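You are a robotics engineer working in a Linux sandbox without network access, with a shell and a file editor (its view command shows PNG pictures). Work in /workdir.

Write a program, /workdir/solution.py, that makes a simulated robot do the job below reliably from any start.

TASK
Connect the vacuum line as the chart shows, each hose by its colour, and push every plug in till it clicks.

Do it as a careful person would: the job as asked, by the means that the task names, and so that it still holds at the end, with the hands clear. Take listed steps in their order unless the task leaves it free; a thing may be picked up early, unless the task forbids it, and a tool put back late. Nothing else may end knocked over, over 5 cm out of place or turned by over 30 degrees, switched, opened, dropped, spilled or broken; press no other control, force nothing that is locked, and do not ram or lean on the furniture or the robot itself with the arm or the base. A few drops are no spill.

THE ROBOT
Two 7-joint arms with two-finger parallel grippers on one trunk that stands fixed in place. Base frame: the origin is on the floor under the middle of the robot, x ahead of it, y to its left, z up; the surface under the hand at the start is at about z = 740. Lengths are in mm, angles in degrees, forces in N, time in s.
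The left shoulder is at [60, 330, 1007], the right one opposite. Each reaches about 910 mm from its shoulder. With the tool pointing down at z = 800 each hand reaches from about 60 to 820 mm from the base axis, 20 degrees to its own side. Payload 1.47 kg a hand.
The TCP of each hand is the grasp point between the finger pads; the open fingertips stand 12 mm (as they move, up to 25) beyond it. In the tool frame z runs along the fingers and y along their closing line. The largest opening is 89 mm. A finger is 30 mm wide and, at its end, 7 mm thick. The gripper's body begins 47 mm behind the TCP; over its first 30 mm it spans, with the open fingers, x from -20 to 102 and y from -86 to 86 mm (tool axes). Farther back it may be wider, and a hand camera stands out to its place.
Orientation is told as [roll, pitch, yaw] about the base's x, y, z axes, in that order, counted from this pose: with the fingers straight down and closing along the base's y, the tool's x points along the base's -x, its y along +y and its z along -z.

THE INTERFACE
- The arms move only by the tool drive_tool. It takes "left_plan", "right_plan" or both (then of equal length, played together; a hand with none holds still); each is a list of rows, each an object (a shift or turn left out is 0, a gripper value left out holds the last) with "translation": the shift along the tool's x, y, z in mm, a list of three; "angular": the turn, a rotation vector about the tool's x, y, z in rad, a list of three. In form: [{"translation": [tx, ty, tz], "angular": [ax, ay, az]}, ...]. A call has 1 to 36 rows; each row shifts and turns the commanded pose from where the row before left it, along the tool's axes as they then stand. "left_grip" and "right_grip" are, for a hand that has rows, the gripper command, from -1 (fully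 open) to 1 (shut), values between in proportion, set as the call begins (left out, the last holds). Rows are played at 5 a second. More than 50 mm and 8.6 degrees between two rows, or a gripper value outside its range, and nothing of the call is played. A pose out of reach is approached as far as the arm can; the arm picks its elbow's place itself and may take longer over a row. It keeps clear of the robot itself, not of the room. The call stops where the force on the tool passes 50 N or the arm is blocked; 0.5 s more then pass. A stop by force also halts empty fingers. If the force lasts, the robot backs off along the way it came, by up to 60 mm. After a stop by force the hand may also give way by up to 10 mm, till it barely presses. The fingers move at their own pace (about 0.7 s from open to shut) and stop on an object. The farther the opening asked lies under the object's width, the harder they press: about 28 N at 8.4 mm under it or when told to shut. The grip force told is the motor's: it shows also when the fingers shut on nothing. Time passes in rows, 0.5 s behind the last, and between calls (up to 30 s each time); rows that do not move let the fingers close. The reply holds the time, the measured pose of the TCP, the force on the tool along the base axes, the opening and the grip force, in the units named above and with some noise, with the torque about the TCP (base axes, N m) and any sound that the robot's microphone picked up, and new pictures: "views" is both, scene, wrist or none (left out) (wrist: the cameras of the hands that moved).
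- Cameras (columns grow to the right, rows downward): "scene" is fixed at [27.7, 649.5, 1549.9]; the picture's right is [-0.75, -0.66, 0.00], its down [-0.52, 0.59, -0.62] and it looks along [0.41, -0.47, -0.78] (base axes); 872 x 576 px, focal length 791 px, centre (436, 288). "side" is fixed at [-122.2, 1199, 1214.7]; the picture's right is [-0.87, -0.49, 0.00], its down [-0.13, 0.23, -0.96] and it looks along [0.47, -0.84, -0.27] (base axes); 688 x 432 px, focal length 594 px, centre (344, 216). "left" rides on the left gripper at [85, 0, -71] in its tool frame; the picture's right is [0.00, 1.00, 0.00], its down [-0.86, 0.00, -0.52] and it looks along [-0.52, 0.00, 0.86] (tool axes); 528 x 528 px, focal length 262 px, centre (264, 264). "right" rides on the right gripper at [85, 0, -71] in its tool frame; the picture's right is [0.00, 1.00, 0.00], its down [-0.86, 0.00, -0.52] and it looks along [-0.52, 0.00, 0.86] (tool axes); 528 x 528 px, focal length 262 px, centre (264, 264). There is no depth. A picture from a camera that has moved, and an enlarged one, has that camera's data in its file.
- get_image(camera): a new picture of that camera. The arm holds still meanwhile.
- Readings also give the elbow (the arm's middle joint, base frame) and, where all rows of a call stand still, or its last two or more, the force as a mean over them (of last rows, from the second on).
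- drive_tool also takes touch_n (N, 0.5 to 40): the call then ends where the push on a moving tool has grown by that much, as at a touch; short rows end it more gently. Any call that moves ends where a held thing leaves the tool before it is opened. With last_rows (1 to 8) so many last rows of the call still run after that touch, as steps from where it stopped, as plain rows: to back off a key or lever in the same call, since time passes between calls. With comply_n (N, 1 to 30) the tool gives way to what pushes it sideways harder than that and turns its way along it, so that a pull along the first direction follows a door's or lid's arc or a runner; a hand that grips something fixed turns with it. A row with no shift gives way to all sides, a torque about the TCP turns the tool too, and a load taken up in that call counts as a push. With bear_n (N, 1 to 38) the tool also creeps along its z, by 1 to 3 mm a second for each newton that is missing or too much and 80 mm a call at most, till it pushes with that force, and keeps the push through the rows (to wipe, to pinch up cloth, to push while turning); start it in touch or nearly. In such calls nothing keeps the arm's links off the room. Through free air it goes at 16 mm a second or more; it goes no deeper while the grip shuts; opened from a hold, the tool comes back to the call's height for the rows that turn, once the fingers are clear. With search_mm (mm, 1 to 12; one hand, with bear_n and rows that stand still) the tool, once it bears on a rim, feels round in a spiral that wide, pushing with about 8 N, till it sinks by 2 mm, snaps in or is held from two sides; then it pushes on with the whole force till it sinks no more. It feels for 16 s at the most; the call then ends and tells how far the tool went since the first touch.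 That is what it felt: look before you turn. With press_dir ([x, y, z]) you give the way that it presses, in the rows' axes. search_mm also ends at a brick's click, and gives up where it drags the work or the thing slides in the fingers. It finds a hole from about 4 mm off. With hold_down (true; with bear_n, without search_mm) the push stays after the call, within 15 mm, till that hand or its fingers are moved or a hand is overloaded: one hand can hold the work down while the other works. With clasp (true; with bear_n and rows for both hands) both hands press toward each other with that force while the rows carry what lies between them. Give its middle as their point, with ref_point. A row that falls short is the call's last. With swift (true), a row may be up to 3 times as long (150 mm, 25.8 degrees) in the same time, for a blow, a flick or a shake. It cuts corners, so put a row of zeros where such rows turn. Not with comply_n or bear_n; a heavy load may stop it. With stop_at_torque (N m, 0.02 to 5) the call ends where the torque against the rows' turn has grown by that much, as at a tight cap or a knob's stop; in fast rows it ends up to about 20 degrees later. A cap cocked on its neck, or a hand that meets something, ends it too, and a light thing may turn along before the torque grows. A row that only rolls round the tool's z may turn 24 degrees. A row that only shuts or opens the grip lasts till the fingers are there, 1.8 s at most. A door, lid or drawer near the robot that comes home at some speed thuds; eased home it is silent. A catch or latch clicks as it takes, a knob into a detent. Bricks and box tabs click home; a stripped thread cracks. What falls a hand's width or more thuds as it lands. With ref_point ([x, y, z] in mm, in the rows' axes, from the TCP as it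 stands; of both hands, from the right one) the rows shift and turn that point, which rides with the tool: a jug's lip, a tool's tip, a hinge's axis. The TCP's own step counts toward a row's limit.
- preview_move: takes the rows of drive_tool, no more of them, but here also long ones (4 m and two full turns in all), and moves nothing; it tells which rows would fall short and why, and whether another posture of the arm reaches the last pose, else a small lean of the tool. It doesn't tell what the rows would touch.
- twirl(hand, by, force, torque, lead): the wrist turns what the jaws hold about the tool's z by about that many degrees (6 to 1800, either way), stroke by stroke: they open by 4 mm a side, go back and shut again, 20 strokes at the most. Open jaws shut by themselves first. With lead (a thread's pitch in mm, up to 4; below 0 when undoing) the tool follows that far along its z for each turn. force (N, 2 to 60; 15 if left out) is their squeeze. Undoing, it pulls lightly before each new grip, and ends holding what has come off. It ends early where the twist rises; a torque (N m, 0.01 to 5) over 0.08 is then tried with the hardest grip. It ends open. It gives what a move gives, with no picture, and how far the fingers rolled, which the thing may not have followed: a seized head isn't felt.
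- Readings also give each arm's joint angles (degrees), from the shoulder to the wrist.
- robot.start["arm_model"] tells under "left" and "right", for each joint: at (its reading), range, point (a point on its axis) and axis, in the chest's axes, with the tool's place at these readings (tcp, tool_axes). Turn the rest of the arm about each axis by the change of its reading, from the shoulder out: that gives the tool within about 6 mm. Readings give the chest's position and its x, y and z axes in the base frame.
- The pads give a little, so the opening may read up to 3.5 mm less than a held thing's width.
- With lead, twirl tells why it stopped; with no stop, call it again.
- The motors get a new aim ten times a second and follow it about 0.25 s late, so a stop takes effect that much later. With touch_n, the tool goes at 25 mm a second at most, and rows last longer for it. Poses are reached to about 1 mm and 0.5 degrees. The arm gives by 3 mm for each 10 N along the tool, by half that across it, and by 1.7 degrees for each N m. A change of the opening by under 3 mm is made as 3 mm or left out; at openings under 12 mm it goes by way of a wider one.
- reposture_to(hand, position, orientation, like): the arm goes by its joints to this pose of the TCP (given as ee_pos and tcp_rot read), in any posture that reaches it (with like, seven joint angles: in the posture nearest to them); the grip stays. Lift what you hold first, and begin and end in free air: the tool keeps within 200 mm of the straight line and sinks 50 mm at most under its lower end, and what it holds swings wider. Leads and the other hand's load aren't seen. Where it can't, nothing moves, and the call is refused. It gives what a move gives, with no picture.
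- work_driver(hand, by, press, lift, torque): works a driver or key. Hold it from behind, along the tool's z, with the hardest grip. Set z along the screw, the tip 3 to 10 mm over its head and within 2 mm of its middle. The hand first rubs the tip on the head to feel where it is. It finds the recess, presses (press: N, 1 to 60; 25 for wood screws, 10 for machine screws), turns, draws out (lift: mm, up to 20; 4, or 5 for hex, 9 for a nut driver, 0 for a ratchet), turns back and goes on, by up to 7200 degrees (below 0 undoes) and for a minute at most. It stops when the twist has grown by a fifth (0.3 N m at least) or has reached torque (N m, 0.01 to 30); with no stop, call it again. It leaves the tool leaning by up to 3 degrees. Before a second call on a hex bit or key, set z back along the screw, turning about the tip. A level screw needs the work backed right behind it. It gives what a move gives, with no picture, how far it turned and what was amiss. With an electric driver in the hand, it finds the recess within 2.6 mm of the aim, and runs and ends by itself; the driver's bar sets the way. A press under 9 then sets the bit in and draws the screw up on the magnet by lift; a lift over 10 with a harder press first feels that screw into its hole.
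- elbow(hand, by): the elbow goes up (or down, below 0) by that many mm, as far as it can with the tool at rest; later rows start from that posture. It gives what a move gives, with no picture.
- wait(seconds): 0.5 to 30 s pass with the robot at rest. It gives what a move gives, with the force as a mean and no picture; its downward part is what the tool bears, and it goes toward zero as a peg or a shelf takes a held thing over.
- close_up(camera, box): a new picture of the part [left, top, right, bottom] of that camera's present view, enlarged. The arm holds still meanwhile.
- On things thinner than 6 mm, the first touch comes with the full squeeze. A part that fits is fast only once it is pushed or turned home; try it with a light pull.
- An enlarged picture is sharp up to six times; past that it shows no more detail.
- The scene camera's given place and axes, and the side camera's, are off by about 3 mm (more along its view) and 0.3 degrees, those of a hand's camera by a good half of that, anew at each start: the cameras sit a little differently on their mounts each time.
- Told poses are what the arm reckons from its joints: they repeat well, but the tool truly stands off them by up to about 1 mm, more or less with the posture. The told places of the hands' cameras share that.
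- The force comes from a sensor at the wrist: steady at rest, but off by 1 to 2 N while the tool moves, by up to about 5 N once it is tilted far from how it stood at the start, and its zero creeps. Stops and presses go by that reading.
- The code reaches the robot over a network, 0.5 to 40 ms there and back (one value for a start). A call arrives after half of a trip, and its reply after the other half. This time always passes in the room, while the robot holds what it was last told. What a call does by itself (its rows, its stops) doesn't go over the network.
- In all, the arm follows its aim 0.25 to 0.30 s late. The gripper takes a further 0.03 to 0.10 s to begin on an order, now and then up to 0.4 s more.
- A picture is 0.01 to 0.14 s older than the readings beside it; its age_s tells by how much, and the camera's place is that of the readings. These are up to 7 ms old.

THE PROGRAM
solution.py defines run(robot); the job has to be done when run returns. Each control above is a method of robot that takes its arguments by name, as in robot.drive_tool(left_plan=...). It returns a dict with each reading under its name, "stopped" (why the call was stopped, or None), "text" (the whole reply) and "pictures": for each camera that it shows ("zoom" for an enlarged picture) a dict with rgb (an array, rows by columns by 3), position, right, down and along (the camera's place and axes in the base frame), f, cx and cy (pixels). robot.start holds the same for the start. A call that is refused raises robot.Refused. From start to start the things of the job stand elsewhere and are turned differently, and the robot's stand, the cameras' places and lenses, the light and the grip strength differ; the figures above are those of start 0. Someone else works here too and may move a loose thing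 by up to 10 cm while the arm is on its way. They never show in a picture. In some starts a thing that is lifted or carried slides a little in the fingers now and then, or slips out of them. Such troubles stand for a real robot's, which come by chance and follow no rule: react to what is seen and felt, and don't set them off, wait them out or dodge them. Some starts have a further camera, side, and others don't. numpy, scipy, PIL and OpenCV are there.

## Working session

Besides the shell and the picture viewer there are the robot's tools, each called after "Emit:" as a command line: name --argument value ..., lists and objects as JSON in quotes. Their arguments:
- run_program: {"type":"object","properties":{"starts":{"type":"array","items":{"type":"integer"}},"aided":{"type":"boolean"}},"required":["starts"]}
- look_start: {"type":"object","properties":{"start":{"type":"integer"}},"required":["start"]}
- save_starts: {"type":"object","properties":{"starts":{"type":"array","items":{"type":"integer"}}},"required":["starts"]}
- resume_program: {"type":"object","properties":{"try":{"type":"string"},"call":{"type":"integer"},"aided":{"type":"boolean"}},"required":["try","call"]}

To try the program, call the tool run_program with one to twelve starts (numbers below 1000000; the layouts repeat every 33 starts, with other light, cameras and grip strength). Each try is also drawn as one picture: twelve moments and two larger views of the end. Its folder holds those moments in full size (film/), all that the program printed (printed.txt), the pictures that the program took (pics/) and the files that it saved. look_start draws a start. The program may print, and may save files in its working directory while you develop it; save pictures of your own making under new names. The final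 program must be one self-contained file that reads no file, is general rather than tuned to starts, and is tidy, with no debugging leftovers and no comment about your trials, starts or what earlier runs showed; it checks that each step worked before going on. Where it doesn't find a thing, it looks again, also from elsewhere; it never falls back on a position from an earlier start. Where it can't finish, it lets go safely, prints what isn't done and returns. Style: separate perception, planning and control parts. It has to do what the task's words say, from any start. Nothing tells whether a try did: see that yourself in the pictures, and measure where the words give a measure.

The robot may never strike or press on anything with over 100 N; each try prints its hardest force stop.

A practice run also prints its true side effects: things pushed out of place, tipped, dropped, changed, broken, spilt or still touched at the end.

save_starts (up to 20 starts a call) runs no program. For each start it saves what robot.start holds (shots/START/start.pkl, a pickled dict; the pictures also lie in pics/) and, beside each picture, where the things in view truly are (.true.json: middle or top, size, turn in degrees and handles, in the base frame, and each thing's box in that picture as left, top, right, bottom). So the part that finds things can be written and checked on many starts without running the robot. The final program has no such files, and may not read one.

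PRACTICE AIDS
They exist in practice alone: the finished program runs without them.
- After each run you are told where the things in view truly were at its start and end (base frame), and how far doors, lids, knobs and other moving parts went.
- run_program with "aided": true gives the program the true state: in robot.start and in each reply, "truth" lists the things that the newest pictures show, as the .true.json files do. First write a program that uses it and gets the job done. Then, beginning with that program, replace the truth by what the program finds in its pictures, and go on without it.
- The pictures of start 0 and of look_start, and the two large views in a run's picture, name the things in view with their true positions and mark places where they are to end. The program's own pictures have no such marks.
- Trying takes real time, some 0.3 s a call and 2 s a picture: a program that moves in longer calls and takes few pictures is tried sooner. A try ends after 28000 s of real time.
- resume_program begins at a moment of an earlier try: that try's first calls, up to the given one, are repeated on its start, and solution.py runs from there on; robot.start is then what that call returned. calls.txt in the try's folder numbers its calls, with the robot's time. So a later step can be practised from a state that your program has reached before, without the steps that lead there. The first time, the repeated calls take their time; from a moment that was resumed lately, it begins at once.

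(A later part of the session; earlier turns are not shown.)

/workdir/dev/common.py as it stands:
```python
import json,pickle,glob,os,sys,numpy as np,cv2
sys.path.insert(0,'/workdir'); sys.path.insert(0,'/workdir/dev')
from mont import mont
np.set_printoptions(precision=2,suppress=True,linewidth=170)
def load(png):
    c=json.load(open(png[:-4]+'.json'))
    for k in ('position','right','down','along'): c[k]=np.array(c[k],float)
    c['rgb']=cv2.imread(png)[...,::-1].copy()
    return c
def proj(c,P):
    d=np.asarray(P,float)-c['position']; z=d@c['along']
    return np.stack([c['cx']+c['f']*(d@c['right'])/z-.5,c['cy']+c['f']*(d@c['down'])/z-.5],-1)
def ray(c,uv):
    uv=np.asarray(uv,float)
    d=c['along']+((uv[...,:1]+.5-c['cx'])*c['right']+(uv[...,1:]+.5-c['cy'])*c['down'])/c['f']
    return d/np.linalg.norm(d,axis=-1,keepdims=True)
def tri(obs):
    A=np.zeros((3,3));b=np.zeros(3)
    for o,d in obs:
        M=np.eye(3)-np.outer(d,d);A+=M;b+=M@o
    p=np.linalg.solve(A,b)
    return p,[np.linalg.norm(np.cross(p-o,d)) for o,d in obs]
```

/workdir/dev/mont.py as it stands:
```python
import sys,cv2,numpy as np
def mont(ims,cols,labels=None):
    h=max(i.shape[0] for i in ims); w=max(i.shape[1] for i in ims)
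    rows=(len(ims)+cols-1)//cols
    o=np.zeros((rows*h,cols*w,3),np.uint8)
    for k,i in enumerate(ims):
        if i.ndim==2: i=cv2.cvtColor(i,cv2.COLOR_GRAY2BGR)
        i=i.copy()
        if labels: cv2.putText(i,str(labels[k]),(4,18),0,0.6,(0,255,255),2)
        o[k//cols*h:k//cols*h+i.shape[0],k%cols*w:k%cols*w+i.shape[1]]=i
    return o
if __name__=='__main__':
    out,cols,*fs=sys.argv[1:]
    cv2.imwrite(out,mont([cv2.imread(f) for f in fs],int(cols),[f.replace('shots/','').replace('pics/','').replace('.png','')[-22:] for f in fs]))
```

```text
truly, at the start (base frame, mm): black hose middle [383.0, 150.0, 754.0]; black hose plug middle [515.0, 137.0, 757.0], turned -122.0 degrees; black hose plug middle [455.0, 37.0, 757.0], turned -121.0 degrees; white hose middle [385.0, 30.0, 752.0]; white hose plug middle [503.0, 89.0, 757.0], turned -90.0 degrees; white hose plug middle [505.0, -28.0, 757.0], turned -89.0 degrees; red hose middle [391.0, -152.0, 754.0]; red hose plug middle [502.0, -79.0, 757.0], turned -82.0 degrees; red hose plug middle [516.0, -189.0, 757.0], turned -80.0 degrees; green hose middle [378.0, -261.0, 755.0]; green hose plug middle [508.0, -256.0, 757.0], turned -115.0 degrees; green hose plug middle [466.0, -363.0, 757.0], turned -114.0 degrees; blue hose middle [313.0, -398.0, 752.0]; blue hose plug middle [444.0, -418.0, 757.0], turned -125.0 degrees; blue hose plug middle [377.0, -513.0, 757.0], turned -125.0 degrees
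truly, at the end (base frame, mm): black hose middle [383.0, 150.0, 754.0]; black hose plug middle [515.0, 137.0, 757.0], turned -122.0 degrees; black hose plug middle [455.0, 37.0, 757.0], turned -121.0 degrees; white hose middle [385.0, 30.0, 752.0]; white hose plug middle [503.0, 89.0, 757.0], turned -90.0 degrees; white hose plug middle [505.0, -28.0, 757.0], turned -89.0 degrees; red hose middle [391.0, -152.0, 754.0]; red hose plug middle [502.0, -79.0, 757.0], turned -82.0 degrees; red hose plug middle [516.0, -189.0, 757.0], turned -80.0 degrees; green hose middle [378.0, -261.0, 755.0]; green hose plug middle [508.0, -256.0, 757.0], turned -115.0 degrees; green hose plug middle [466.0, -363.0, 757.0], turned -114.0 degrees; blue hose middle [313.0, -398.0, 752.0]; blue hose plug middle [444.0, -418.0, 757.0], turned -125.0 degrees; blue hose plug middle [377.0, -513.0, 757.0], turned -125.0 degrees
[  25.4  -37.5    0.1  142.2  -10.    57.5 -150.5] 0.0014912817910103012
rep [400, 200, 1050] [0, -20, 0] -> 1.6 [399.7, 200.5, 1050.0] [-0.1, -20.1, -0.2] F [0.2, 0.1, 0.2] T [0.0, 0.05, -0.01] w 88.8 0.2 [  27  -38   -1  142  -11   57 -150] []
[  25.4  -37.5    0.1  142.2  -10.    57.5 -150.4] 0.0008029721877920239
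rep [400, -200, 1050] [0, -20, 0] -> 3.4 [400.3, -199.5, 1050.1] [-0.1, -20.0, 0.1] F [-0.1, 0.1, 0.1] T [-0.01, -0.03, -0.01] w 88.8 0.0 [  27  -37   -1  142  -11   58 -150] []
[  24.2  -23.4    1.3  138.   -42.3   22.8 -126.2] 0.0015025710741839579
rep [520, 130, 1100] [0, -50, -5] -> 5.0 [520.0, 129.7, 1099.6] [-0.1, -50.0, -4.6] F [0.4, -0.1, 0.3] T [0.0, 0.08, -0.01] w 88.8 0.1 [  24  -23    1  138  -43   23 -126] []
[  21.   -22.4   -0.1  125.4   -0.    77.1 -159. ] 0.0014895415674414277
rep [400, 200, 1050] [0, 0, 0] -> 6.8 [400.2, 200.1, 1050.3] [0.2, 0.0, 0.2] F [0.1, -0.1, 0.1] T [0.01, 0.02, -0.01] w 88.8 0.0 [  21  -22    0  125    0   77 -159] []
[  18.6   -5.7   -1.7  108.4    7.   101.3 -163.2] 0.0014894708355035766
rep [380, 200, 1050] [0, 25, 0] -> 8.1 [380.0, 200.3, 1050.2] [0.0, 25.0, 0.2] F [-0.1, -0.1, -0.2] T [0.01, -0.02, -0.01] w 88.8 0.0 [  20   -6   -4  108    7  101 -163] []
rel [0 0 0] 0.4170403587443946 -> 9.2 [380.1, 200.3, 1050.3] [0.0, 25.0, 0.2] F [-0.2, 0.1, 0.2] T [-0.02, -0.04, 0.01] w 26.0 0.1 [  20   -6   -4  108    7  101 -163] []
[  18.6   -5.7   -1.7  108.4    7.1  101.3 -163.1] 0.0007996034339543838
rep [380, -200, 1050] [0, 25, 0] -> 10.9 [379.9, -200.7, 1049.9] [0.1, 24.9, 0.0] F [0.0, -0.2, 0.8] T [0.01, -0.02, -0.02] w 88.8 0.0 [  19   -6   -2  108    7  101 -163] []
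rel [0 0 0] 0.4170403587443946 -> 12.3 [379.7, -199.9, 1049.8] [0.0, 25.1, 0.0] F [0.0, 0.1, 0.0] T [-0.03, 0.02, 0.0] w 25.6 0.0 [  19   -6   -2  108    7  101 -163] []

start 13: the program ran to its end; ended at 13 s after 16 calls; force stops 0; side effects: none; picture: runs/005_start13/film.png
truly, at the start (base frame, mm): black hose middle [361.0, 300.0, 745.0]; black hose plug middle [477.0, 241.0, 748.0], turned -142.0 degrees; black hose plug middle [402.0, 180.0, 749.0], turned -134.0 degrees; white hose middle [391.0, 140.0, 744.0]; white hose plug middle [512.0, 194.0, 748.0], turned -93.0 degrees; white hose plug middle [508.0, 77.0, 748.0], turned -93.0 degrees; red hose middle [371.0, -19.0, 746.0]; red hose plug middle [495.0, 24.0, 748.0], turned -98.0 degrees; red hose plug middle [483.0, -90.0, 748.0], turned -97.0 degrees; green hose middle [368.0, -62.0, 744.0]; green hose plug middle [496.0, -25.0, 748.0], turned -99.0 degrees; green hose plug middle [476.0, -139.0, 748.0], turned -100.0 degrees; blue hose middle [340.0, -208.0, 744.0]; blue hose plug middle [469.0, -237.0, 748.0], turned -129.0 degrees; blue hose plug middle [397.0, -328.0, 748.0], turned -129.0 degrees
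truly, at the end (base frame, mm): black hose middle [361.0, 300.0, 745.0]; black hose plug middle [477.0, 241.0, 748.0], turned -142.0 degrees; black hose plug middle [402.0, 180.0, 749.0], turned -134.0 degrees; white hose middle [391.0, 140.0, 744.0]; white hose plug middle [512.0, 194.0, 748.0], turned -93.0 degrees; white hose plug middle [508.0, 77.0, 748.0], turned -93.0 degrees; red hose middle [371.0, -19.0, 746.0]; red hose plug middle [495.0, 24.0, 748.0], turned -98.0 degrees; red hose plug middle [483.0, -90.0, 748.0], turned -97.0 degrees; green hose middle [368.0, -62.0, 744.0]; green hose plug middle [496.0, -25.0, 748.0], turned -99.0 degrees; green hose plug middle [476.0, -139.0, 748.0], turned -100.0 degrees; blue hose middle [340.0, -208.0, 744.0]; blue hose plug middle [469.0, -237.0, 748.0], turned -129.0 degrees; blue hose plug middle [397.0, -328.0, 748.0], turned -129.0 degrees
[  25.4  -37.5    0.1  142.2  -10.    57.5 -150.5] 0.0003101640496565673
rep [400, 200, 1050] [0, -20, 0] -> 2.1 [399.8, 200.4, 1050.0] [0.1, -20.0, -0.1] F [0.3, -0.6, 0.5] T [0.07, 0.06, 0.05] w 88.9 0.0 [  27  -38   -1  142  -11   58 -150] []
[  25.4  -37.4    0.1  142.2  -10.    57.5 -150.5] 0.00030604797653339965
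rep [400, -200, 1050] [0, -20, 0] -> 4.0 [400.0, -199.9, 1049.3] [0.0, -20.1, -0.2] F [0.2, 0.7, 0.4] T [-0.07, 0.07, -0.03] w 88.9 0.1 [  27  -38   -1  142  -11   58 -149] []
[  24.1  -23.4    1.3  138.   -42.3   22.8 -126.2] 0.00036046498120501016
rep [520, 130, 1100] [0, -50, -5] -> 5.6 [520.2, 130.0, 1099.9] [0.3, -50.0, -5.3] F [0.7, -1.2, 0.5] T [0.1, 0.13, 0.12] w 88.9 0.0 [  25  -23    1  138  -43   23 -126] []
[  21.   -22.4   -0.1  125.3   -0.    77.1 -159.1] 0.0003016830734867103
rep [400, 200, 1050] [0, 0, 0] -> 7.4 [399.8, 199.7, 1050.7] [-0.1, -0.1, -0.3] F [0.1, 0.0, -0.2] T [-0.01, 0.02, 0.0] w 88.9 0.0 [  21  -22    0  125    0   77 -159] []
[  18.6   -5.7   -1.7  108.3    7.   101.3 -163.2] 0.00030134911763664334
rep [380, 200, 1050] [0, 25, 0] -> 8.7 [379.8, 199.9, 1050.2] [0.1, 24.9, 0.2] F [-0.2, 0.8, -0.7] T [-0.11, 0.0, 0.05] w 88.9 0.0 [  20   -6   -3  108    7  101 -163] []
rel [0 0 0] 0.4170403587443946 -> 9.9 [379.8, 199.9, 1050.1] [0.1, 24.9, 0.3] F [-0.4, 0.9, -0.6] T [-0.12, -0.04, 0.06] w 25.9 0.0 [  20   -6   -3  108    7  101 -163] []
[  18.6   -5.7   -1.7  108.3    7.   101.3 -163.1] 0.00029712944274569523
rep [380, -200, 1050] [0, 25, 0] -> 11.5 [379.9, -200.3, 1049.8] [0.1, 25.0, 0.0] F [0.1, -0.4, 0.2] T [0.04, -0.02, -0.03] w 88.9 0.1 [  19   -6   -2  108    7  101 -163] []
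rel [0 0 0] 0.4170403587443946 -> 12.9 [379.9, -200.4, 1049.7] [0.1, 25.1, 0.0] F [-0.1, -0.2, 0.1] T [0.01, -0.06, -0.02] w 25.9 0.1 [  19   -6   -2  108    7  101 -163] []

start 9: the program ran to its end; ended at 12 s after 16 calls; force stops 0; side effects: none; picture: runs/005_start9/film.png
truly, at the start (base frame, mm): black hose middle [411.0, 134.0, 742.0]; black hose plug middle [504.0, 241.0, 744.0], turned -63.0 degrees; black hose plug middle [534.0, 125.0, 744.0], turned -65.0 degrees; white hose middle [401.0, 4.0, 740.0]; white hose plug middle [498.0, 91.0, 745.0], turned -80.0 degrees; white hose plug middle [538.0, -40.0, 744.0], turned -83.0 degrees; red hose middle [518.0, 6.0, 742.0]; red hose plug middle [646.0, 53.0, 744.0], turned -99.0 degrees; red hose plug middle [627.0, -61.0, 744.0], turned -99.0 degrees; green hose middle [545.0, -249.0, 742.0]; green hose plug middle [608.0, -132.0, 744.0], turned -54.0 degrees; green hose plug middle [676.0, -226.0, 744.0], turned -54.0 degrees; blue hose middle [486.0, -315.0, 740.0]; blue hose plug middle [571.0, -213.0, 744.0], turned -65.0 degrees; blue hose plug middle [618.0, -319.0, 744.0], turned -66.0 degrees
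truly, at the end (base frame, mm): black hose middle [411.0, 134.0, 742.0]; black hose plug middle [504.0, 241.0, 744.0], turned -63.0 degrees; black hose plug middle [534.0, 125.0, 744.0], turned -65.0 degrees; white hose middle [401.0, 4.0, 740.0]; white hose plug middle [498.0, 91.0, 745.0], turned -80.0 degrees; white hose plug middle [538.0, -40.0, 744.0], turned -83.0 degrees; red hose middle [518.0, 6.0, 742.0]; red hose plug middle [646.0, 53.0, 744.0], turned -99.0 degrees; red hose plug middle [627.0, -61.0, 744.0], turned -99.0 degrees; green hose middle [545.0, -249.0, 742.0]; green hose plug middle [608.0, -132.0, 744.0], turned -54.0 degrees; green hose plug middle [676.0, -226.0, 744.0], turned -54.0 degrees; blue hose middle [486.0, -315.0, 740.0]; blue hose plug middle [571.0, -213.0, 744.0], turned -65.0 degrees; blue hose plug middle [618.0, -319.0, 744.0], turned -66.0 degrees
[  25.4  -37.5    0.1  142.3  -10.    57.5 -150.5] 0.0001597899575016511
rep [400, 200, 1050] [0, -20, 0] -> 1.4 [400.3, 200.8, 1050.1] [-0.3, -20.1, 0.2] F [-0.2, -0.1, -0.2] T [0.02, -0.05, 0.01] w 88.8 0.2 [  27  -38   -1  142  -11   57 -150] []
[  25.4  -37.5    0.1  142.2  -10.    57.5 -150.4] 0.0012258730648538267
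rep [400, -200, 1050] [0, -20, 0] -> 3.4 [399.9, -200.3, 1049.8] [0.1, -20.0, 0.0] F [0.5, -0.6, -0.1] T [0.02, 0.05, 0.02] w 88.8 0.0 [  27  -38   -1  142  -11   58 -150] []
[  24.2  -23.4    1.3  138.1  -42.3   22.8 -126.2] 0.0002436225720122001
rep [520, 130, 1100] [0, -50, -5] -> 4.9 [520.7, 129.6, 1099.4] [0.3, -49.6, -5.0] F [0.3, -0.8, -0.7] T [0.07, -0.03, 0.09] w 88.8 0.0 [  24  -23    1  138  -42   24 -126] []
[  21.   -22.5   -0.1  125.4   -0.    77.1 -159. ] 0.00014262097392240254
rep [400, 200, 1050] [0, 0, 0] -> 6.7 [399.4, 200.1, 1049.8] [0.1, -0.2, 0.3] F [0.3, 0.0, -0.4] T [0.0, 0.05, 0.01] w 88.8 0.0 [  21  -23    0  126    0   77 -159] []
[  18.6   -5.8   -1.7  108.4    7.   101.3 -163.2] 0.00014184124375952455
rep [380, 200, 1050] [0, 25, 0] -> 7.9 [380.1, 199.8, 1050.0] [0.1, 24.7, 0.2] F [0.1, 0.3, -0.2] T [-0.02, 0.04, 0.02] w 88.8 0.1 [  20   -6   -3  109    7  101 -163] []
rel [0 0 0] 0.4170403587443946 -> 9.2 [380.1, 200.1, 1049.5] [-0.1, 25.1, 0.1] F [-0.3, -0.1, -0.2] T [0.01, -0.01, 0.01] w 25.9 0.0 [  20   -6   -3  108    7  101 -163] []
[  18.6   -5.7   -1.7  108.4    7.1  101.3 -163.1] 0.0012236648293725452
rep [380, -200, 1050] [0, 25, 0] -> 10.9 [379.9, -199.8, 1050.2] [0.2, 24.9, 0.2] F [0.3, -0.4, 0.1] T [0.06, 0.01, -0.03] w 88.8 0.0 [  19   -6   -2  108    7  101 -163] []
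rel [0 0 0] 0.4170403587443946 -> 12.2 [379.9, -199.9, 1050.0] [0.2, 25.0, 0.1] F [-0.2, -0.1, 0.3] T [0.01, -0.06, -0.01] w 25.9 0.1 [  19   -6   -2  108    7  101 -163] []

start 16: the program ran to its end; ended at 12 s after 16 calls; force stops 0; side effects: none; picture: runs/005_start16/film.png
truly, at the start (base frame, mm): black hose middle [281.0, 442.0, 753.0]; black hose plug middle [414.0, 443.0, 758.0], turned -116.0 degrees; black hose plug middle [363.0, 338.0, 758.0], turned -116.0 degrees; white hose middle [275.0, 165.0, 756.0]; white hose plug middle [397.0, 119.0, 758.0], turned -133.0 degrees; white hose plug middle [348.0, 76.0, 758.0], turned -111.0 degrees; red hose middle [330.0, 158.0, 753.0]; red hose plug middle [460.0, 175.0, 758.0], turned -112.0 degrees; red hose plug middle [424.0, 63.0, 758.0], turned -108.0 degrees; green hose middle [294.0, -135.0, 756.0]; green hose plug middle [385.0, -33.0, 758.0], turned -66.0 degrees; green hose plug middle [422.0, -145.0, 758.0], turned -67.0 degrees; blue hose middle [280.0, -244.0, 755.0]; blue hose plug middle [398.0, -207.0, 759.0], turned -102.0 degrees; blue hose plug middle [398.0, -310.0, 758.0], turned -95.0 degrees
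truly, at the end (base frame, mm): black hose middle [281.0, 442.0, 753.0]; black hose plug middle [414.0, 443.0, 758.0], turned -116.0 degrees; black hose plug middle [363.0, 338.0, 758.0], turned -116.0 degrees; white hose middle [275.0, 165.0, 756.0]; white hose plug middle [397.0, 119.0, 758.0], turned -133.0 degrees; white hose plug middle [348.0, 76.0, 758.0], turned -111.0 degrees; red hose middle [330.0, 158.0, 753.0]; red hose plug middle [460.0, 175.0, 758.0], turned -112.0 degrees; red hose plug middle [424.0, 63.0, 758.0], turned -108.0 degrees; green hose middle [294.0, -135.0, 756.0]; green hose plug middle [385.0, -33.0, 758.0], turned -66.0 degrees; green hose plug middle [422.0, -145.0, 758.0], turned -67.0 degrees; blue hose middle [280.0, -244.0, 755.0]; blue hose plug middle [398.0, -207.0, 759.0], turned -102.0 degrees; blue hose plug middle [398.0, -310.0, 758.0], turned -95.0 degrees
[  25.4  -37.4    0.1  142.2  -10.    57.5 -150.5] 0.00015973095576582493
rep [400, -200, 1050] [0, -20, 0] -> 1.5 [400.2, -200.4, 1049.9] [0.1, -20.1, -0.2] F [0.2, 0.2, 0.2] T [-0.03, 0.04, -0.01] w 88.9 0.1 [  26  -38   -1  142  -11   57 -150] []
[  25.3  -37.4    0.1  142.2   -9.9   57.5 -150.5] 0.0010170961657672514
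rep [400, 200, 1050] [0, -20, 0] -> 3.1 [399.8, 200.2, 1049.5] [0.0, -19.6, 0.1] F [0.2, -0.4, 0.0] T [0.04, 0.0, 0.03] w 88.9 0.1 [  27  -37   -1  142  -11   58 -150] []
[  24.1  -23.3    1.3  138.   -42.3   22.8 -126.2] 0.0010335841576687608
rep [520, 130, 1100] [0, -50, -5] -> 4.8 [519.8, 129.4, 1099.5] [0.1, -50.1, -5.1] F [0.4, -0.5, -0.5] T [0.01, -0.04, 0.04] w 88.9 0.0 [  24  -23    1  138  -43   23 -126] []
[  21.   -22.4   -0.1  125.3   -0.    77.1 -159.1] 0.0010145441435580077
rep [400, 200, 1050] [0, 0, 0] -> 6.8 [399.6, 199.4, 1050.0] [0.1, -0.3, 0.0] F [0.0, -0.3, -0.1] T [0.04, 0.0, 0.0] w 88.9 0.1 [  21  -23    0  126    0   77 -159] []
[  18.6   -5.7   -1.7  108.3    7.   101.3 -163.2] 0.0010144437095179065
rep [380, 200, 1050] [0, 25, 0] -> 8.0 [379.8, 200.0, 1049.7] [0.1, 25.1, 0.1] F [0.1, -0.3, -0.2] T [0.04, 0.02, -0.02] w 88.9 0.0 [  20   -6   -4  108    7  101 -163] []
rel [0 0 0] 0.4170403587443946 -> 9.2 [379.8, 200.1, 1049.8] [0.1, 25.1, 0.1] F [-0.2, -0.4, -0.1] T [0.06, -0.01, -0.03] w 25.8 0.0 [  20   -6   -4  108    7  101 -163] []
[  18.6   -5.7   -1.7  108.3    7.   101.3 -163.1] 0.00014187917737690437
rep [380, -200, 1050] [0, 25, 0] -> 10.9 [380.3, -200.0, 1050.6] [-0.2, 25.0, -0.1] F [-0.2, 0.3, 0.0] T [-0.03, -0.03, 0.01] w 88.9 0.1 [  20   -6   -3  108    7  101 -163] []
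rel [0 0 0] 0.4170403587443946 -> 12.3 [380.4, -200.0, 1050.4] [-0.2, 25.0, -0.2] F [-0.2, 0.2, -0.1] T [-0.02, -0.01, 0.01] w 25.8 0.1 [  20   -6   -3  108    7  101 -163] []

start 21: the program ran to its end; ended at 12 s after 16 calls; force stops 0; side effects: none; picture: runs/005_start21/film.png
truly, at the start (base frame, mm): black hose middle [488.0, 374.0, 741.0]; black hose plug middle [597.0, 450.0, 745.0], turned -81.0 degrees; black hose plug middle [615.0, 335.0, 745.0], turned -81.0 degrees; white hose middle [418.0, 175.0, 742.0]; white hose plug middle [516.0, 260.0, 745.0], turned -74.0 degrees; white hose plug middle [548.0, 158.0, 746.0], turned -73.0 degrees; red hose middle [511.0, 81.0, 742.0]; red hose plug middle [642.0, 92.0, 745.0], turned -109.0 degrees; red hose plug middle [605.0, -7.0, 745.0], turned -107.0 degrees; green hose middle [474.0, 13.0, 741.0]; green hose plug middle [602.0, 48.0, 745.0], turned -102.0 degrees; green hose plug middle [581.0, -67.0, 745.0], turned -101.0 degrees; blue hose middle [406.0, -297.0, 741.0]; blue hose plug middle [525.0, -240.0, 745.0], turned -90.0 degrees; blue hose plug middle [525.0, -356.0, 745.0], turned -90.0 degrees
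truly, at the end (base frame, mm): black hose middle [488.0, 374.0, 741.0]; black hose plug middle [597.0, 450.0, 745.0], turned -81.0 degrees; black hose plug middle [615.0, 335.0, 745.0], turned -81.0 degrees; white hose middle [418.0, 175.0, 742.0]; white hose plug middle [516.0, 260.0, 745.0], turned -74.0 degrees; white hose plug middle [548.0, 158.0, 746.0], turned -73.0 degrees; red hose middle [511.0, 81.0, 742.0]; red hose plug middle [642.0, 92.0, 745.0], turned -109.0 degrees; red hose plug middle [605.0, -7.0, 745.0], turned -107.0 degrees; green hose middle [474.0, 13.0, 741.0]; green hose plug middle [602.0, 48.0, 745.0], turned -102.0 degrees; green hose plug middle [581.0, -67.0, 745.0], turned -101.0 degrees; blue hose middle [406.0, -297.0, 741.0]; blue hose plug middle [525.0, -240.0, 745.0], turned -90.0 degrees; blue hose plug middle [525.0, -356.0, 745.0], turned -90.0 degrees
[  25.3  -37.5    0.1  142.2   -9.9   57.5 -150.5] 0.00022519625341229895
rep [400, -200, 1050] [0, -20, 0] -> 1.4 [399.4, -200.0, 1050.3] [-0.1, -19.9, -0.1] F [-0.6, -0.5, -0.1] T [0.07, -0.08, 0.02] w 88.7 0.1 [  27  -37   -1  142  -11   58 -150] []
[  25.4  -37.4    0.1  142.2  -10.    57.5 -150.4] 0.00011726186407446141
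rep [400, 200, 1050] [0, -20, 0] -> 3.0 [400.1, 199.8, 1050.0] [0.1, -19.8, 0.1] F [0.1, 0.4, -0.1] T [-0.06, 0.03, -0.02] w 88.7 0.1 [  27  -37   -1  142  -11   58 -150] []
[  24.2  -23.3    1.3  138.   -42.3   22.8 -126.2] 0.00021811149191815074
rep [520, 130, 1100] [0, -50, -5] -> 4.6 [520.4, 129.8, 1099.3] [0.2, -49.9, -5.2] F [0.2, 0.1, 0.4] T [0.02, 0.13, -0.05] w 88.7 0.0 [  24  -23    1  138  -42   23 -126] []
[  21.1  -22.4   -0.1  125.3   -0.    77.1 -159. ] 9.254990445064234e-05
rep [400, 200, 1050] [0, 0, 0] -> 6.5 [399.9, 199.4, 1050.3] [-0.2, -0.1, -0.2] F [0.0, -0.1, 0.2] T [0.02, 0.01, 0.01] w 88.7 0.1 [  21  -22    0  125    0   77 -159] []
[  18.6   -5.7   -1.7  108.3    7.   101.3 -163.1] 9.144178060182405e-05
rep [380, 200, 1050] [0, 25, 0] -> 7.7 [380.4, 200.4, 1050.4] [0.0, 25.0, 0.1] F [0.4, -0.1, -0.1] T [0.02, 0.04, 0.01] w 88.7 0.0 [  20   -6   -4  108    7  101 -163] []
rel [0 0 0] 0.4170403587443946 -> 9.0 [380.2, 200.4, 1050.2] [0.0, 25.1, 0.1] F [0.4, 0.1, -0.1] T [-0.01, 0.03, 0.02] w 26.1 0.0 [  20   -6   -4  108    7  101 -163] []
[  18.6   -5.7   -1.7  108.4    7.   101.3 -163.2] 0.00021288873818637428
rep [380, -200, 1050] [0, 25, 0] -> 10.7 [380.2, -200.5, 1050.3] [0.2, 24.8, -0.2] F [0.9, 0.9, 0.1] T [-0.12, 0.12, 0.04] w 88.7 0.2 [  19   -6   -2  109    7  101 -163] []
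rel [0 0 0] 0.4170403587443946 -> 11.8 [380.1, -200.3, 1050.2] [0.2, 24.8, 0.1] F [0.9, 0.9, 0.0] T [-0.11, 0.12, 0.06] w 26.1 0.1 [  19   -6   -2  108    7  101 -163] []

start 135: the program ran to its end; ended at 13 s after 16 calls; force stops 0; side effects: none; picture: runs/005_start135/film.png
truly, at the start (base frame, mm): black hose middle [391.0, 245.0, 746.0]; black hose plug middle [483.0, 340.0, 751.0], turned -70.0 degrees; black hose plug middle [523.0, 232.0, 751.0], turned -70.0 degrees; white hose middle [431.0, 0.0, 746.0]; white hose plug middle [544.0, 69.0, 751.0], turned -84.0 degrees; white hose plug middle [556.0, -46.0, 751.0], turned -84.0 degrees; red hose middle [524.0, -3.0, 749.0]; red hose plug middle [660.0, 21.0, 751.0], turned -111.0 degrees; red hose plug middle [618.0, -88.0, 751.0], turned -111.0 degrees; green hose middle [532.0, -217.0, 746.0]; green hose plug middle [644.0, -153.0, 751.0], turned -88.0 degrees; green hose plug middle [657.0, -269.0, 751.0], turned -88.0 degrees; blue hose middle [498.0, -355.0, 748.0]; blue hose plug middle [564.0, -223.0, 751.0], turned -47.0 degrees; blue hose plug middle [632.0, -361.0, 751.0], turned -63.0 degrees
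truly, at the end (base frame, mm): black hose middle [391.0, 245.0, 746.0]; black hose plug middle [483.0, 340.0, 751.0], turned -70.0 degrees; black hose plug middle [523.0, 232.0, 751.0], turned -70.0 degrees; white hose middle [431.0, 0.0, 746.0]; white hose plug middle [544.0, 69.0, 751.0], turned -84.0 degrees; white hose plug middle [556.0, -46.0, 751.0], turned -84.0 degrees; red hose middle [524.0, -3.0, 749.0]; red hose plug middle [660.0, 21.0, 751.0], turned -111.0 degrees; red hose plug middle [618.0, -88.0, 751.0], turned -111.0 degrees; green hose middle [532.0, -217.0, 746.0]; green hose plug middle [644.0, -153.0, 751.0], turned -88.0 degrees; green hose plug middle [657.0, -269.0, 751.0], turned -88.0 degrees; blue hose middle [498.0, -355.0, 748.0]; blue hose plug middle [564.0, -223.0, 751.0], turned -47.0 degrees; blue hose plug middle [632.0, -361.0, 751.0], turned -63.0 degrees
[  25.4  -37.5    0.1  142.2  -10.    57.5 -150.5] 0.0005180726132743502
rep [400, 200, 1050] [0, -20, 0] -> 1.3 [400.1, 200.0, 1049.5] [-0.1, -20.0, 0.1] F [-0.1, 0.1, 0.3] T [-0.01, 0.0, -0.01] w 88.9 0.1 [  27  -37   -1  142  -11   58 -150] []
[  25.4  -37.4    0.1  142.2  -10.    57.5 -150.5] 0.0003499591469484573
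rep [400, -200, 1050] [0, -20, 0] -> 3.3 [399.9, -200.4, 1049.6] [-0.1, -19.9, 0.1] F [0.0, 0.1, 0.2] T [-0.03, 0.02, 0.0] w 88.9 0.0 [  27  -37   -1  142  -11   58 -150] []
[  24.1  -23.3    1.3  138.   -42.3   22.8 -126.2] 0.0005497459455604946
rep [520, 130, 1100] [0, -50, -5] -> 4.9 [520.0, 129.4, 1099.8] [-0.1, -49.8, -4.9] F [0.3, -0.2, -0.3] T [0.02, 0.01, -0.01] w 88.9 0.1 [  24  -23    1  138  -42   23 -126] []
[  21.   -22.4   -0.1  125.3   -0.    77.1 -159. ] 0.00051304137361632
rep [400, 200, 1050] [0, 0, 0] -> 6.8 [399.9, 200.4, 1050.0] [0.0, 0.1, -0.1] F [0.1, 0.0, 0.2] T [-0.01, 0.02, 0.0] w 88.9 0.0 [  21  -22    0  125    0   77 -159] []
[  18.6   -5.7   -1.7  108.3    7.   101.3 -163.2] 0.0005128452082642263
rep [380, 200, 1050] [0, 25, 0] -> 8.1 [379.8, 200.0, 1049.7] [0.1, 25.1, 0.1] F [-0.4, 0.2, -0.3] T [-0.03, -0.04, 0.02] w 88.9 0.1 [  20   -6   -3  108    7  101 -163] []
rel [0 0 0] 0.4170403587443946 -> 9.5 [379.9, 200.1, 1049.8] [0.1, 25.1, 0.1] F [-0.5, 0.1, -0.2] T [-0.02, -0.05, 0.01] w 26.1 0.1 [  20   -6   -3  108    7  101 -163] []
[  18.6   -5.7   -1.7  108.3    7.   101.3 -163.2] 0.00034217820097490897
rep [380, -200, 1050] [0, 25, 0] -> 11.2 [380.4, -200.4, 1049.9] [0.2, 24.9, 0.1] F [0.0, -0.3, 0.2] T [0.06, -0.03, -0.03] w 88.9 0.0 [  20   -6   -3  108    7  101 -163] []
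rel [0 0 0] 0.4170403587443946 -> 12.6 [379.8, -199.8, 1050.1] [0.2, 24.9, 0.1] F [0.3, -0.2, 0.3] T [0.04, 0.0, -0.02] w 26.1 0.0 [  20   -6   -3  108    7  101 -163] []

start 259: the program ran to its end; ended at 12 s after 16 calls; force stops 0; side effects: none; picture: runs/005_start259/film.png
truly, at the start (base frame, mm): black hose middle [398.0, 123.0, 748.0]; black hose plug middle [479.0, 226.0, 746.0], turned -65.0 degrees; black hose plug middle [535.0, 115.0, 746.0], turned -70.0 degrees; white hose middle [330.0, 115.0, 741.0]; white hose plug middle [446.0, 181.0, 745.0], turned -86.0 degrees; white hose plug middle [452.0, 67.0, 745.0], turned -85.0 degrees; red hose middle [354.0, -33.0, 741.0]; red hose plug middle [474.0, 24.0, 745.0], turned -91.0 degrees; red hose plug middle [473.0, -93.0, 745.0], turned -91.0 degrees; green hose middle [340.0, -167.0, 743.0]; green hose plug middle [469.0, -122.0, 745.0], turned -94.0 degrees; green hose plug middle [449.0, -236.0, 746.0], turned -95.0 degrees; blue hose middle [390.0, -185.0, 741.0]; blue hose plug middle [521.0, -208.0, 745.0], turned -124.0 degrees; blue hose plug middle [453.0, -301.0, 745.0], turned -127.0 degrees
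truly, at the end (base frame, mm): black hose middle [398.0, 123.0, 748.0]; black hose plug middle [479.0, 226.0, 746.0], turned -65.0 degrees; black hose plug middle [535.0, 115.0, 746.0], turned -70.0 degrees; white hose middle [330.0, 115.0, 741.0]; white hose plug middle [446.0, 181.0, 745.0], turned -86.0 degrees; white hose plug middle [452.0, 67.0, 745.0], turned -85.0 degrees; red hose middle [354.0, -33.0, 741.0]; red hose plug middle [474.0, 24.0, 745.0], turned -91.0 degrees; red hose plug middle [473.0, -93.0, 745.0], turned -91.0 degrees; green hose middle [340.0, -167.0, 743.0]; green hose plug middle [469.0, -122.0, 745.0], turned -94.0 degrees; green hose plug middle [449.0, -236.0, 746.0], turned -95.0 degrees; blue hose middle [390.0, -185.0, 741.0]; blue hose plug middle [521.0, -208.0, 745.0], turned -124.0 degrees; blue hose plug middle [453.0, -301.0, 745.0], turned -127.0 degrees
[  25.4  -37.5    0.1  142.2  -10.    57.5 -150.4] 0.0003129188515249711
rep [400, 200, 1050] [0, -20, 0] -> 1.5 [400.2, 200.2, 1050.3] [0.0, -19.7, -0.1] F [0.1, 0.4, -0.7] T [-0.06, 0.0, -0.03] w 88.9 0.1 [  26  -37   -1  142  -10   58 -150] []
[  25.4  -37.5    0.1  142.2  -10.    57.5 -150.5] 0.0003720451083707692
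rep [400, -200, 1050] [0, -20, 0] -> 3.5 [400.0, -200.0, 1050.4] [0.0, -20.1, 0.3] F [-0.2, -0.2, -0.1] T [0.03, -0.04, 0.01] w 88.9 0.0 [  27  -38   -1  142  -11   58 -150] []
[  24.2  -23.4    1.3  138.1  -42.3   22.8 -126.2] 0.0003629758537853818
rep [520, 130, 1100] [0, -50, -5] -> 5.0 [519.8, 129.5, 1100.0] [0.2, -49.9, -4.9] F [0.7, 1.1, -0.4] T [-0.1, 0.05, -0.15] w 88.9 0.0 [  24  -23    1  138  -42   23 -126] []
[  21.   -22.5   -0.1  125.4   -0.    77.1 -159. ] 0.0003045034842328798
rep [400, 200, 1050] [0, 0, 0] -> 6.8 [400.1, 200.0, 1050.3] [0.0, -0.3, 0.0] F [0.3, 0.0, 0.1] T [0.01, 0.05, 0.0] w 88.9 0.0 [  22  -23   -1  126    0   77 -159] []
[  18.6   -5.7   -1.7  108.4    7.   101.3 -163.1] 0.0003041501165430806
rep [380, 200, 1050] [0, 25, 0] -> 8.1 [380.3, 199.7, 1049.7] [0.1, 24.8, 0.0] F [0.1, -0.2, 0.6] T [0.03, -0.05, -0.01] w 88.9 0.0 [  22   -6   -4  108    7  101 -163] []
rel [0 0 0] 0.4170403587443946 -> 9.2 [380.2, 199.8, 1049.8] [0.1, 24.8, 0.0] F [0.0, -0.4, 0.6] T [0.05, -0.05, -0.02] w 25.8 0.0 [  22   -6   -4  108    7  101 -163] []
[  18.6   -5.7   -1.7  108.4    7.   101.3 -163.1] 0.00036471120140642126
rep [380, -200, 1050] [0, 25, 0] -> 10.9 [379.7, -200.1, 1050.2] [-0.2, 25.1, -0.2] F [0.6, 0.1, 0.3] T [-0.01, 0.06, 0.01] w 88.9 0.0 [  18   -6   -1  108    7  101 -163] []
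rel [0 0 0] 0.4170403587443946 -> 12.1 [380.2, -199.9, 1050.4] [-0.2, 25.1, -0.3] F [0.5, 0.2, 0.4] T [-0.03, 0.04, 0.02] w 25.8 0.2 [  18   -6   -1  108    7  102 -163] []

start 372: the program ran to its end; ended at 12 s after 16 calls; force stops 0; side effects: none; picture: runs/005_start372/film.png
truly, at the start (base frame, mm): black hose middle [411.0, 134.0, 744.0]; black hose plug middle [504.0, 241.0, 746.0], turned -63.0 degrees; black hose plug middle [534.0, 125.0, 746.0], turned -65.0 degrees; white hose middle [401.0, 4.0, 742.0]; white hose plug middle [498.0, 91.0, 747.0], turned -80.0 degrees; white hose plug middle [538.0, -40.0, 746.0], turned -83.0 degrees; red hose middle [518.0, 6.0, 744.0]; red hose plug middle [646.0, 53.0, 746.0], turned -99.0 degrees; red hose plug middle [627.0, -61.0, 746.0], turned -99.0 degrees; green hose middle [545.0, -249.0, 743.0]; green hose plug middle [608.0, -132.0, 746.0], turned -54.0 degrees; green hose plug middle [676.0, -226.0, 746.0], turned -54.0 degrees; blue hose middle [486.0, -315.0, 741.0]; blue hose plug middle [571.0, -213.0, 746.0], turned -65.0 degrees; blue hose plug middle [618.0, -319.0, 746.0], turned -66.0 degrees
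truly, at the end (base frame, mm): black hose middle [411.0, 134.0, 744.0]; black hose plug middle [504.0, 241.0, 746.0], turned -63.0 degrees; black hose plug middle [534.0, 125.0, 746.0], turned -65.0 degrees; white hose middle [401.0, 4.0, 742.0]; white hose plug middle [498.0, 91.0, 747.0], turned -80.0 degrees; white hose plug middle [538.0, -40.0, 746.0], turned -83.0 degrees; red hose middle [518.0, 6.0, 744.0]; red hose plug middle [646.0, 53.0, 746.0], turned -99.0 degrees; red hose plug middle [627.0, -61.0, 746.0], turned -99.0 degrees; green hose middle [545.0, -249.0, 743.0]; green hose plug middle [608.0, -132.0, 746.0], turned -54.0 degrees; green hose plug middle [676.0, -226.0, 746.0], turned -54.0 degrees; blue hose middle [486.0, -315.0, 741.0]; blue hose plug middle [571.0, -213.0, 746.0], turned -65.0 degrees; blue hose plug middle [618.0, -319.0, 746.0], turned -66.0 degrees
[  25.4  -37.5    0.1  142.2  -10.    57.5 -150.4] 8.492223889770732e-05
rep [400, 200, 1050] [0, -20, 0] -> 1.6 [399.5, 200.7, 1050.1] [0.0, -20.1, -0.1] F [0.5, -0.3, 0.1] T [0.05, 0.1, 0.0] w 88.9 0.0 [  27  -38   -1  142  -11   58 -150] []
[  25.4  -37.5    0.1  142.2  -10.    57.5 -150.4] 9.925454178474704e-05
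rep [400, -200, 1050] [0, -20, 0] -> 3.1 [399.8, -200.2, 1049.9] [0.1, -19.9, 0.0] F [0.2, 0.3, 0.5] T [-0.03, 0.04, -0.01] w 88.9 0.0 [  27  -37   -1  142  -11   58 -150] []
[  24.2  -23.4    1.3  138.1  -42.3   22.8 -126.1] 0.00020270947692340414
rep [520, 130, 1100] [0, -50, -5] -> 4.8 [520.1, 128.5, 1100.6] [0.2, -49.9, -5.1] F [0.7, -0.3, 0.5] T [0.03, 0.15, -0.03] w 88.9 0.0 [  24  -23    1  138  -42   23 -126] []
[  21.   -22.5   -0.1  125.4   -0.    77.1 -159. ] 4.4876014348490646e-05
rep [400, 200, 1050] [0, 0, 0] -> 6.7 [399.7, 199.9, 1049.9] [0.0, -0.4, 0.1] F [-0.1, 0.4, 0.1] T [-0.05, -0.02, 0.01] w 88.9 0.0 [  21  -23    0  126    0   77 -159] []
[  18.6   -5.7   -1.7  108.4    7.1  101.3 -163.1] 4.238036345987488e-05
rep [380, 200, 1050] [0, 25, 0] -> 8.0 [379.5, 199.9, 1050.5] [0.1, 25.0, -0.1] F [0.1, 0.5, 0.4] T [-0.09, -0.03, 0.06] w 88.9 0.1 [  21   -6   -4  108    7  101 -163] []
rel [0 0 0] 0.4170403587443946 -> 9.1 [379.6, 199.9, 1050.1] [0.1, 25.1, 0.0] F [-0.1, 0.1, -0.1] T [-0.04, -0.03, 0.04] w 26.0 0.0 [  21   -6   -4  108    7  101 -163] []
[  18.6   -5.7   -1.7  108.4    7.   101.3 -163.1] 6.664945665958247e-05
rep [380, -200, 1050] [0, 25, 0] -> 10.8 [380.3, -199.7, 1050.0] [0.0, 25.1, 0.0] F [0.4, 0.2, 0.4] T [-0.02, 0.05, 0.02] w 88.9 0.0 [  19   -6   -2  108    7  101 -163] []
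rel [0 0 0] 0.4170403587443946 -> 11.9 [380.1, -200.0, 1049.8] [-0.3, 24.9, -0.2] F [0.0, 0.0, 0.0] T [0.0, 0.01, 0.0] w 25.5 0.2 [  19   -6   -2  108    7  101 -163] []

start 486: the program ran to its end; ended at 12 s after 16 calls; force stops 0; side effects: none; picture: runs/005_start486/film.png
truly, at the start (base frame, mm): black hose middle [437.0, 263.0, 734.0]; black hose plug middle [546.0, 339.0, 739.0], turned -81.0 degrees; black hose plug middle [564.0, 225.0, 739.0], turned -81.0 degrees; white hose middle [530.0, -37.0, 737.0]; white hose plug middle [608.0, 68.0, 739.0], turned -64.0 degrees; white hose plug middle [669.0, -43.0, 739.0], turned -70.0 degrees; red hose middle [512.0, -48.0, 735.0]; red hose plug middle [635.0, 1.0, 739.0], turned -92.0 degrees; red hose plug middle [626.0, -110.0, 739.0], turned -92.0 degrees; green hose middle [549.0, -222.0, 735.0]; green hose plug middle [666.0, -160.0, 739.0], turned -88.0 degrees; green hose plug middle [670.0, -276.0, 739.0], turned -88.0 degrees; blue hose middle [621.0, -451.0, 735.0]; blue hose plug middle [732.0, -379.0, 739.0], turned -83.0 degrees; blue hose plug middle [747.0, -494.0, 739.0], turned -83.0 degrees
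truly, at the end (base frame, mm): black hose middle [437.0, 263.0, 734.0]; black hose plug middle [546.0, 339.0, 739.0], turned -81.0 degrees; black hose plug middle [564.0, 225.0, 739.0], turned -81.0 degrees; white hose middle [530.0, -37.0, 737.0]; white hose plug middle [608.0, 68.0, 739.0], turned -64.0 degrees; white hose plug middle [669.0, -43.0, 739.0], turned -70.0 degrees; red hose middle [512.0, -48.0, 735.0]; red hose plug middle [635.0, 1.0, 739.0], turned -92.0 degrees; red hose plug middle [626.0, -110.0, 739.0], turned -92.0 degrees; green hose middle [549.0, -222.0, 735.0]; green hose plug middle [666.0, -160.0, 739.0], turned -88.0 degrees; green hose plug middle [670.0, -276.0, 739.0], turned -88.0 degrees; blue hose middle [621.0, -451.0, 735.0]; blue hose plug middle [732.0, -379.0, 739.0], turned -83.0 degrees; blue hose plug middle [747.0, -494.0, 739.0], turned -83.0 degrees
[  25.4  -37.5    0.1  142.2  -10.    57.4 -150.5] 8.393309517692934e-05
rep [400, 200, 1050] [0, -20, 0] -> 1.5 [400.4, 200.2, 1050.4] [-0.2, -20.0, 0.1] F [0.1, 0.0, 0.4] T [0.0, 0.03, 0.0] w 88.8 0.0 [  27  -38   -1  142  -11   58 -150] []
[  25.4  -37.4    0.1  142.2  -10.    57.4 -150.5] 0.00017467547460165074
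rep [400, -200, 1050] [0, -20, 0] -> 3.6 [400.0, -200.0, 1050.4] [0.0, -20.0, -0.1] F [0.2, 0.5, 0.4] T [-0.07, 0.06, -0.03] w 88.8 0.1 [  27  -38   -1  142  -11   58 -150] []
[  24.1  -23.3    1.3  138.   -42.3   22.8 -126.2] 0.00020241404699103825
rep [520, 130, 1100] [0, -50, -5] -> 5.3 [520.5, 129.7, 1100.1] [0.5, -49.7, -5.2] F [-0.1, 0.3, 0.3] T [-0.03, 0.03, -0.05] w 88.8 0.0 [  25  -23    1  138  -42   24 -126] []
[  21.   -22.4   -0.1  125.4   -0.    77.1 -159. ] 4.301851460228378e-05
rep [400, 200, 1050] [0, 0, 0] -> 7.2 [399.0, 200.1, 1049.6] [0.0, -0.2, 0.1] F [0.0, 0.3, -0.1] T [-0.04, 0.0, 0.0] w 88.8 0.1 [  20  -23    0  126    0   77 -159] []
[  18.6   -5.7   -1.7  108.4    7.   101.3 -163.1] 4.050357033258257e-05
rep [380, 200, 1050] [0, 25, 0] -> 8.5 [380.1, 200.6, 1049.9] [-0.1, 25.0, 0.0] F [0.0, 0.1, 0.0] T [-0.02, -0.01, 0.0] w 88.8 0.0 [  20   -6   -3  108    7  101 -163] []
rel [0 0 0] 0.4170403587443946 -> 9.6 [380.2, 200.6, 1049.8] [-0.1, 25.1, 0.0] F [-0.2, 0.1, -0.3] T [-0.01, -0.02, 0.0] w 26.0 0.1 [  20   -6   -3  108    7  101 -163] []
[  18.6   -5.7   -1.7  108.4    7.   101.3 -163.1] 0.0001584893987227365
rep [380, -200, 1050] [0, 25, 0] -> 11.2 [380.3, -200.2, 1049.6] [0.0, 24.9, 0.0] F [0.0, 0.1, -0.2] T [-0.03, 0.0, 0.01] w 88.8 0.0 [  19   -6   -2  108    7  101 -163] []
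rel [0 0 0] 0.4170403587443946 -> 12.4 [380.3, -200.3, 1049.7] [0.0, 25.0, 0.0] F [0.2, 0.2, -0.1] T [-0.04, 0.01, 0.02] w 26.0 0.1 [  19   -6   -2  108    7  101 -163] []
```

```bash
cd /workdir; ls runs/005_start0/pics/*.png | xargs -n1 basename | tr '\n' ' '; cat > dev/v.py <<'E'
from common import *
ims=[];lab=[]
for s in (0,5,29,30):
    fs=sorted(glob.glob(f'runs/005_start{s}/pics/*.png'))[4:]
    for k in (0,2,3,7,8):
        ims.append(cv2.resize(cv2.imread(fs[k]),(352,352),interpolation=cv2.INTER_AREA)); lab.append(f'{s} {os.path.basename(fs[k])[:-4]}')
cv2.imwrite('view/a.png',mont(ims,5,lab))
E
python3 dev/v.py
```

```text
000_left.png 000_right.png 000_scene.png 000_side.png 004_left.png 005_zoom.png 006_zoom.png 007_right.png 008_zoom.png 009_zoom.png 011_left.png 012_zoom.png 015_left.png 018_right.png 
```

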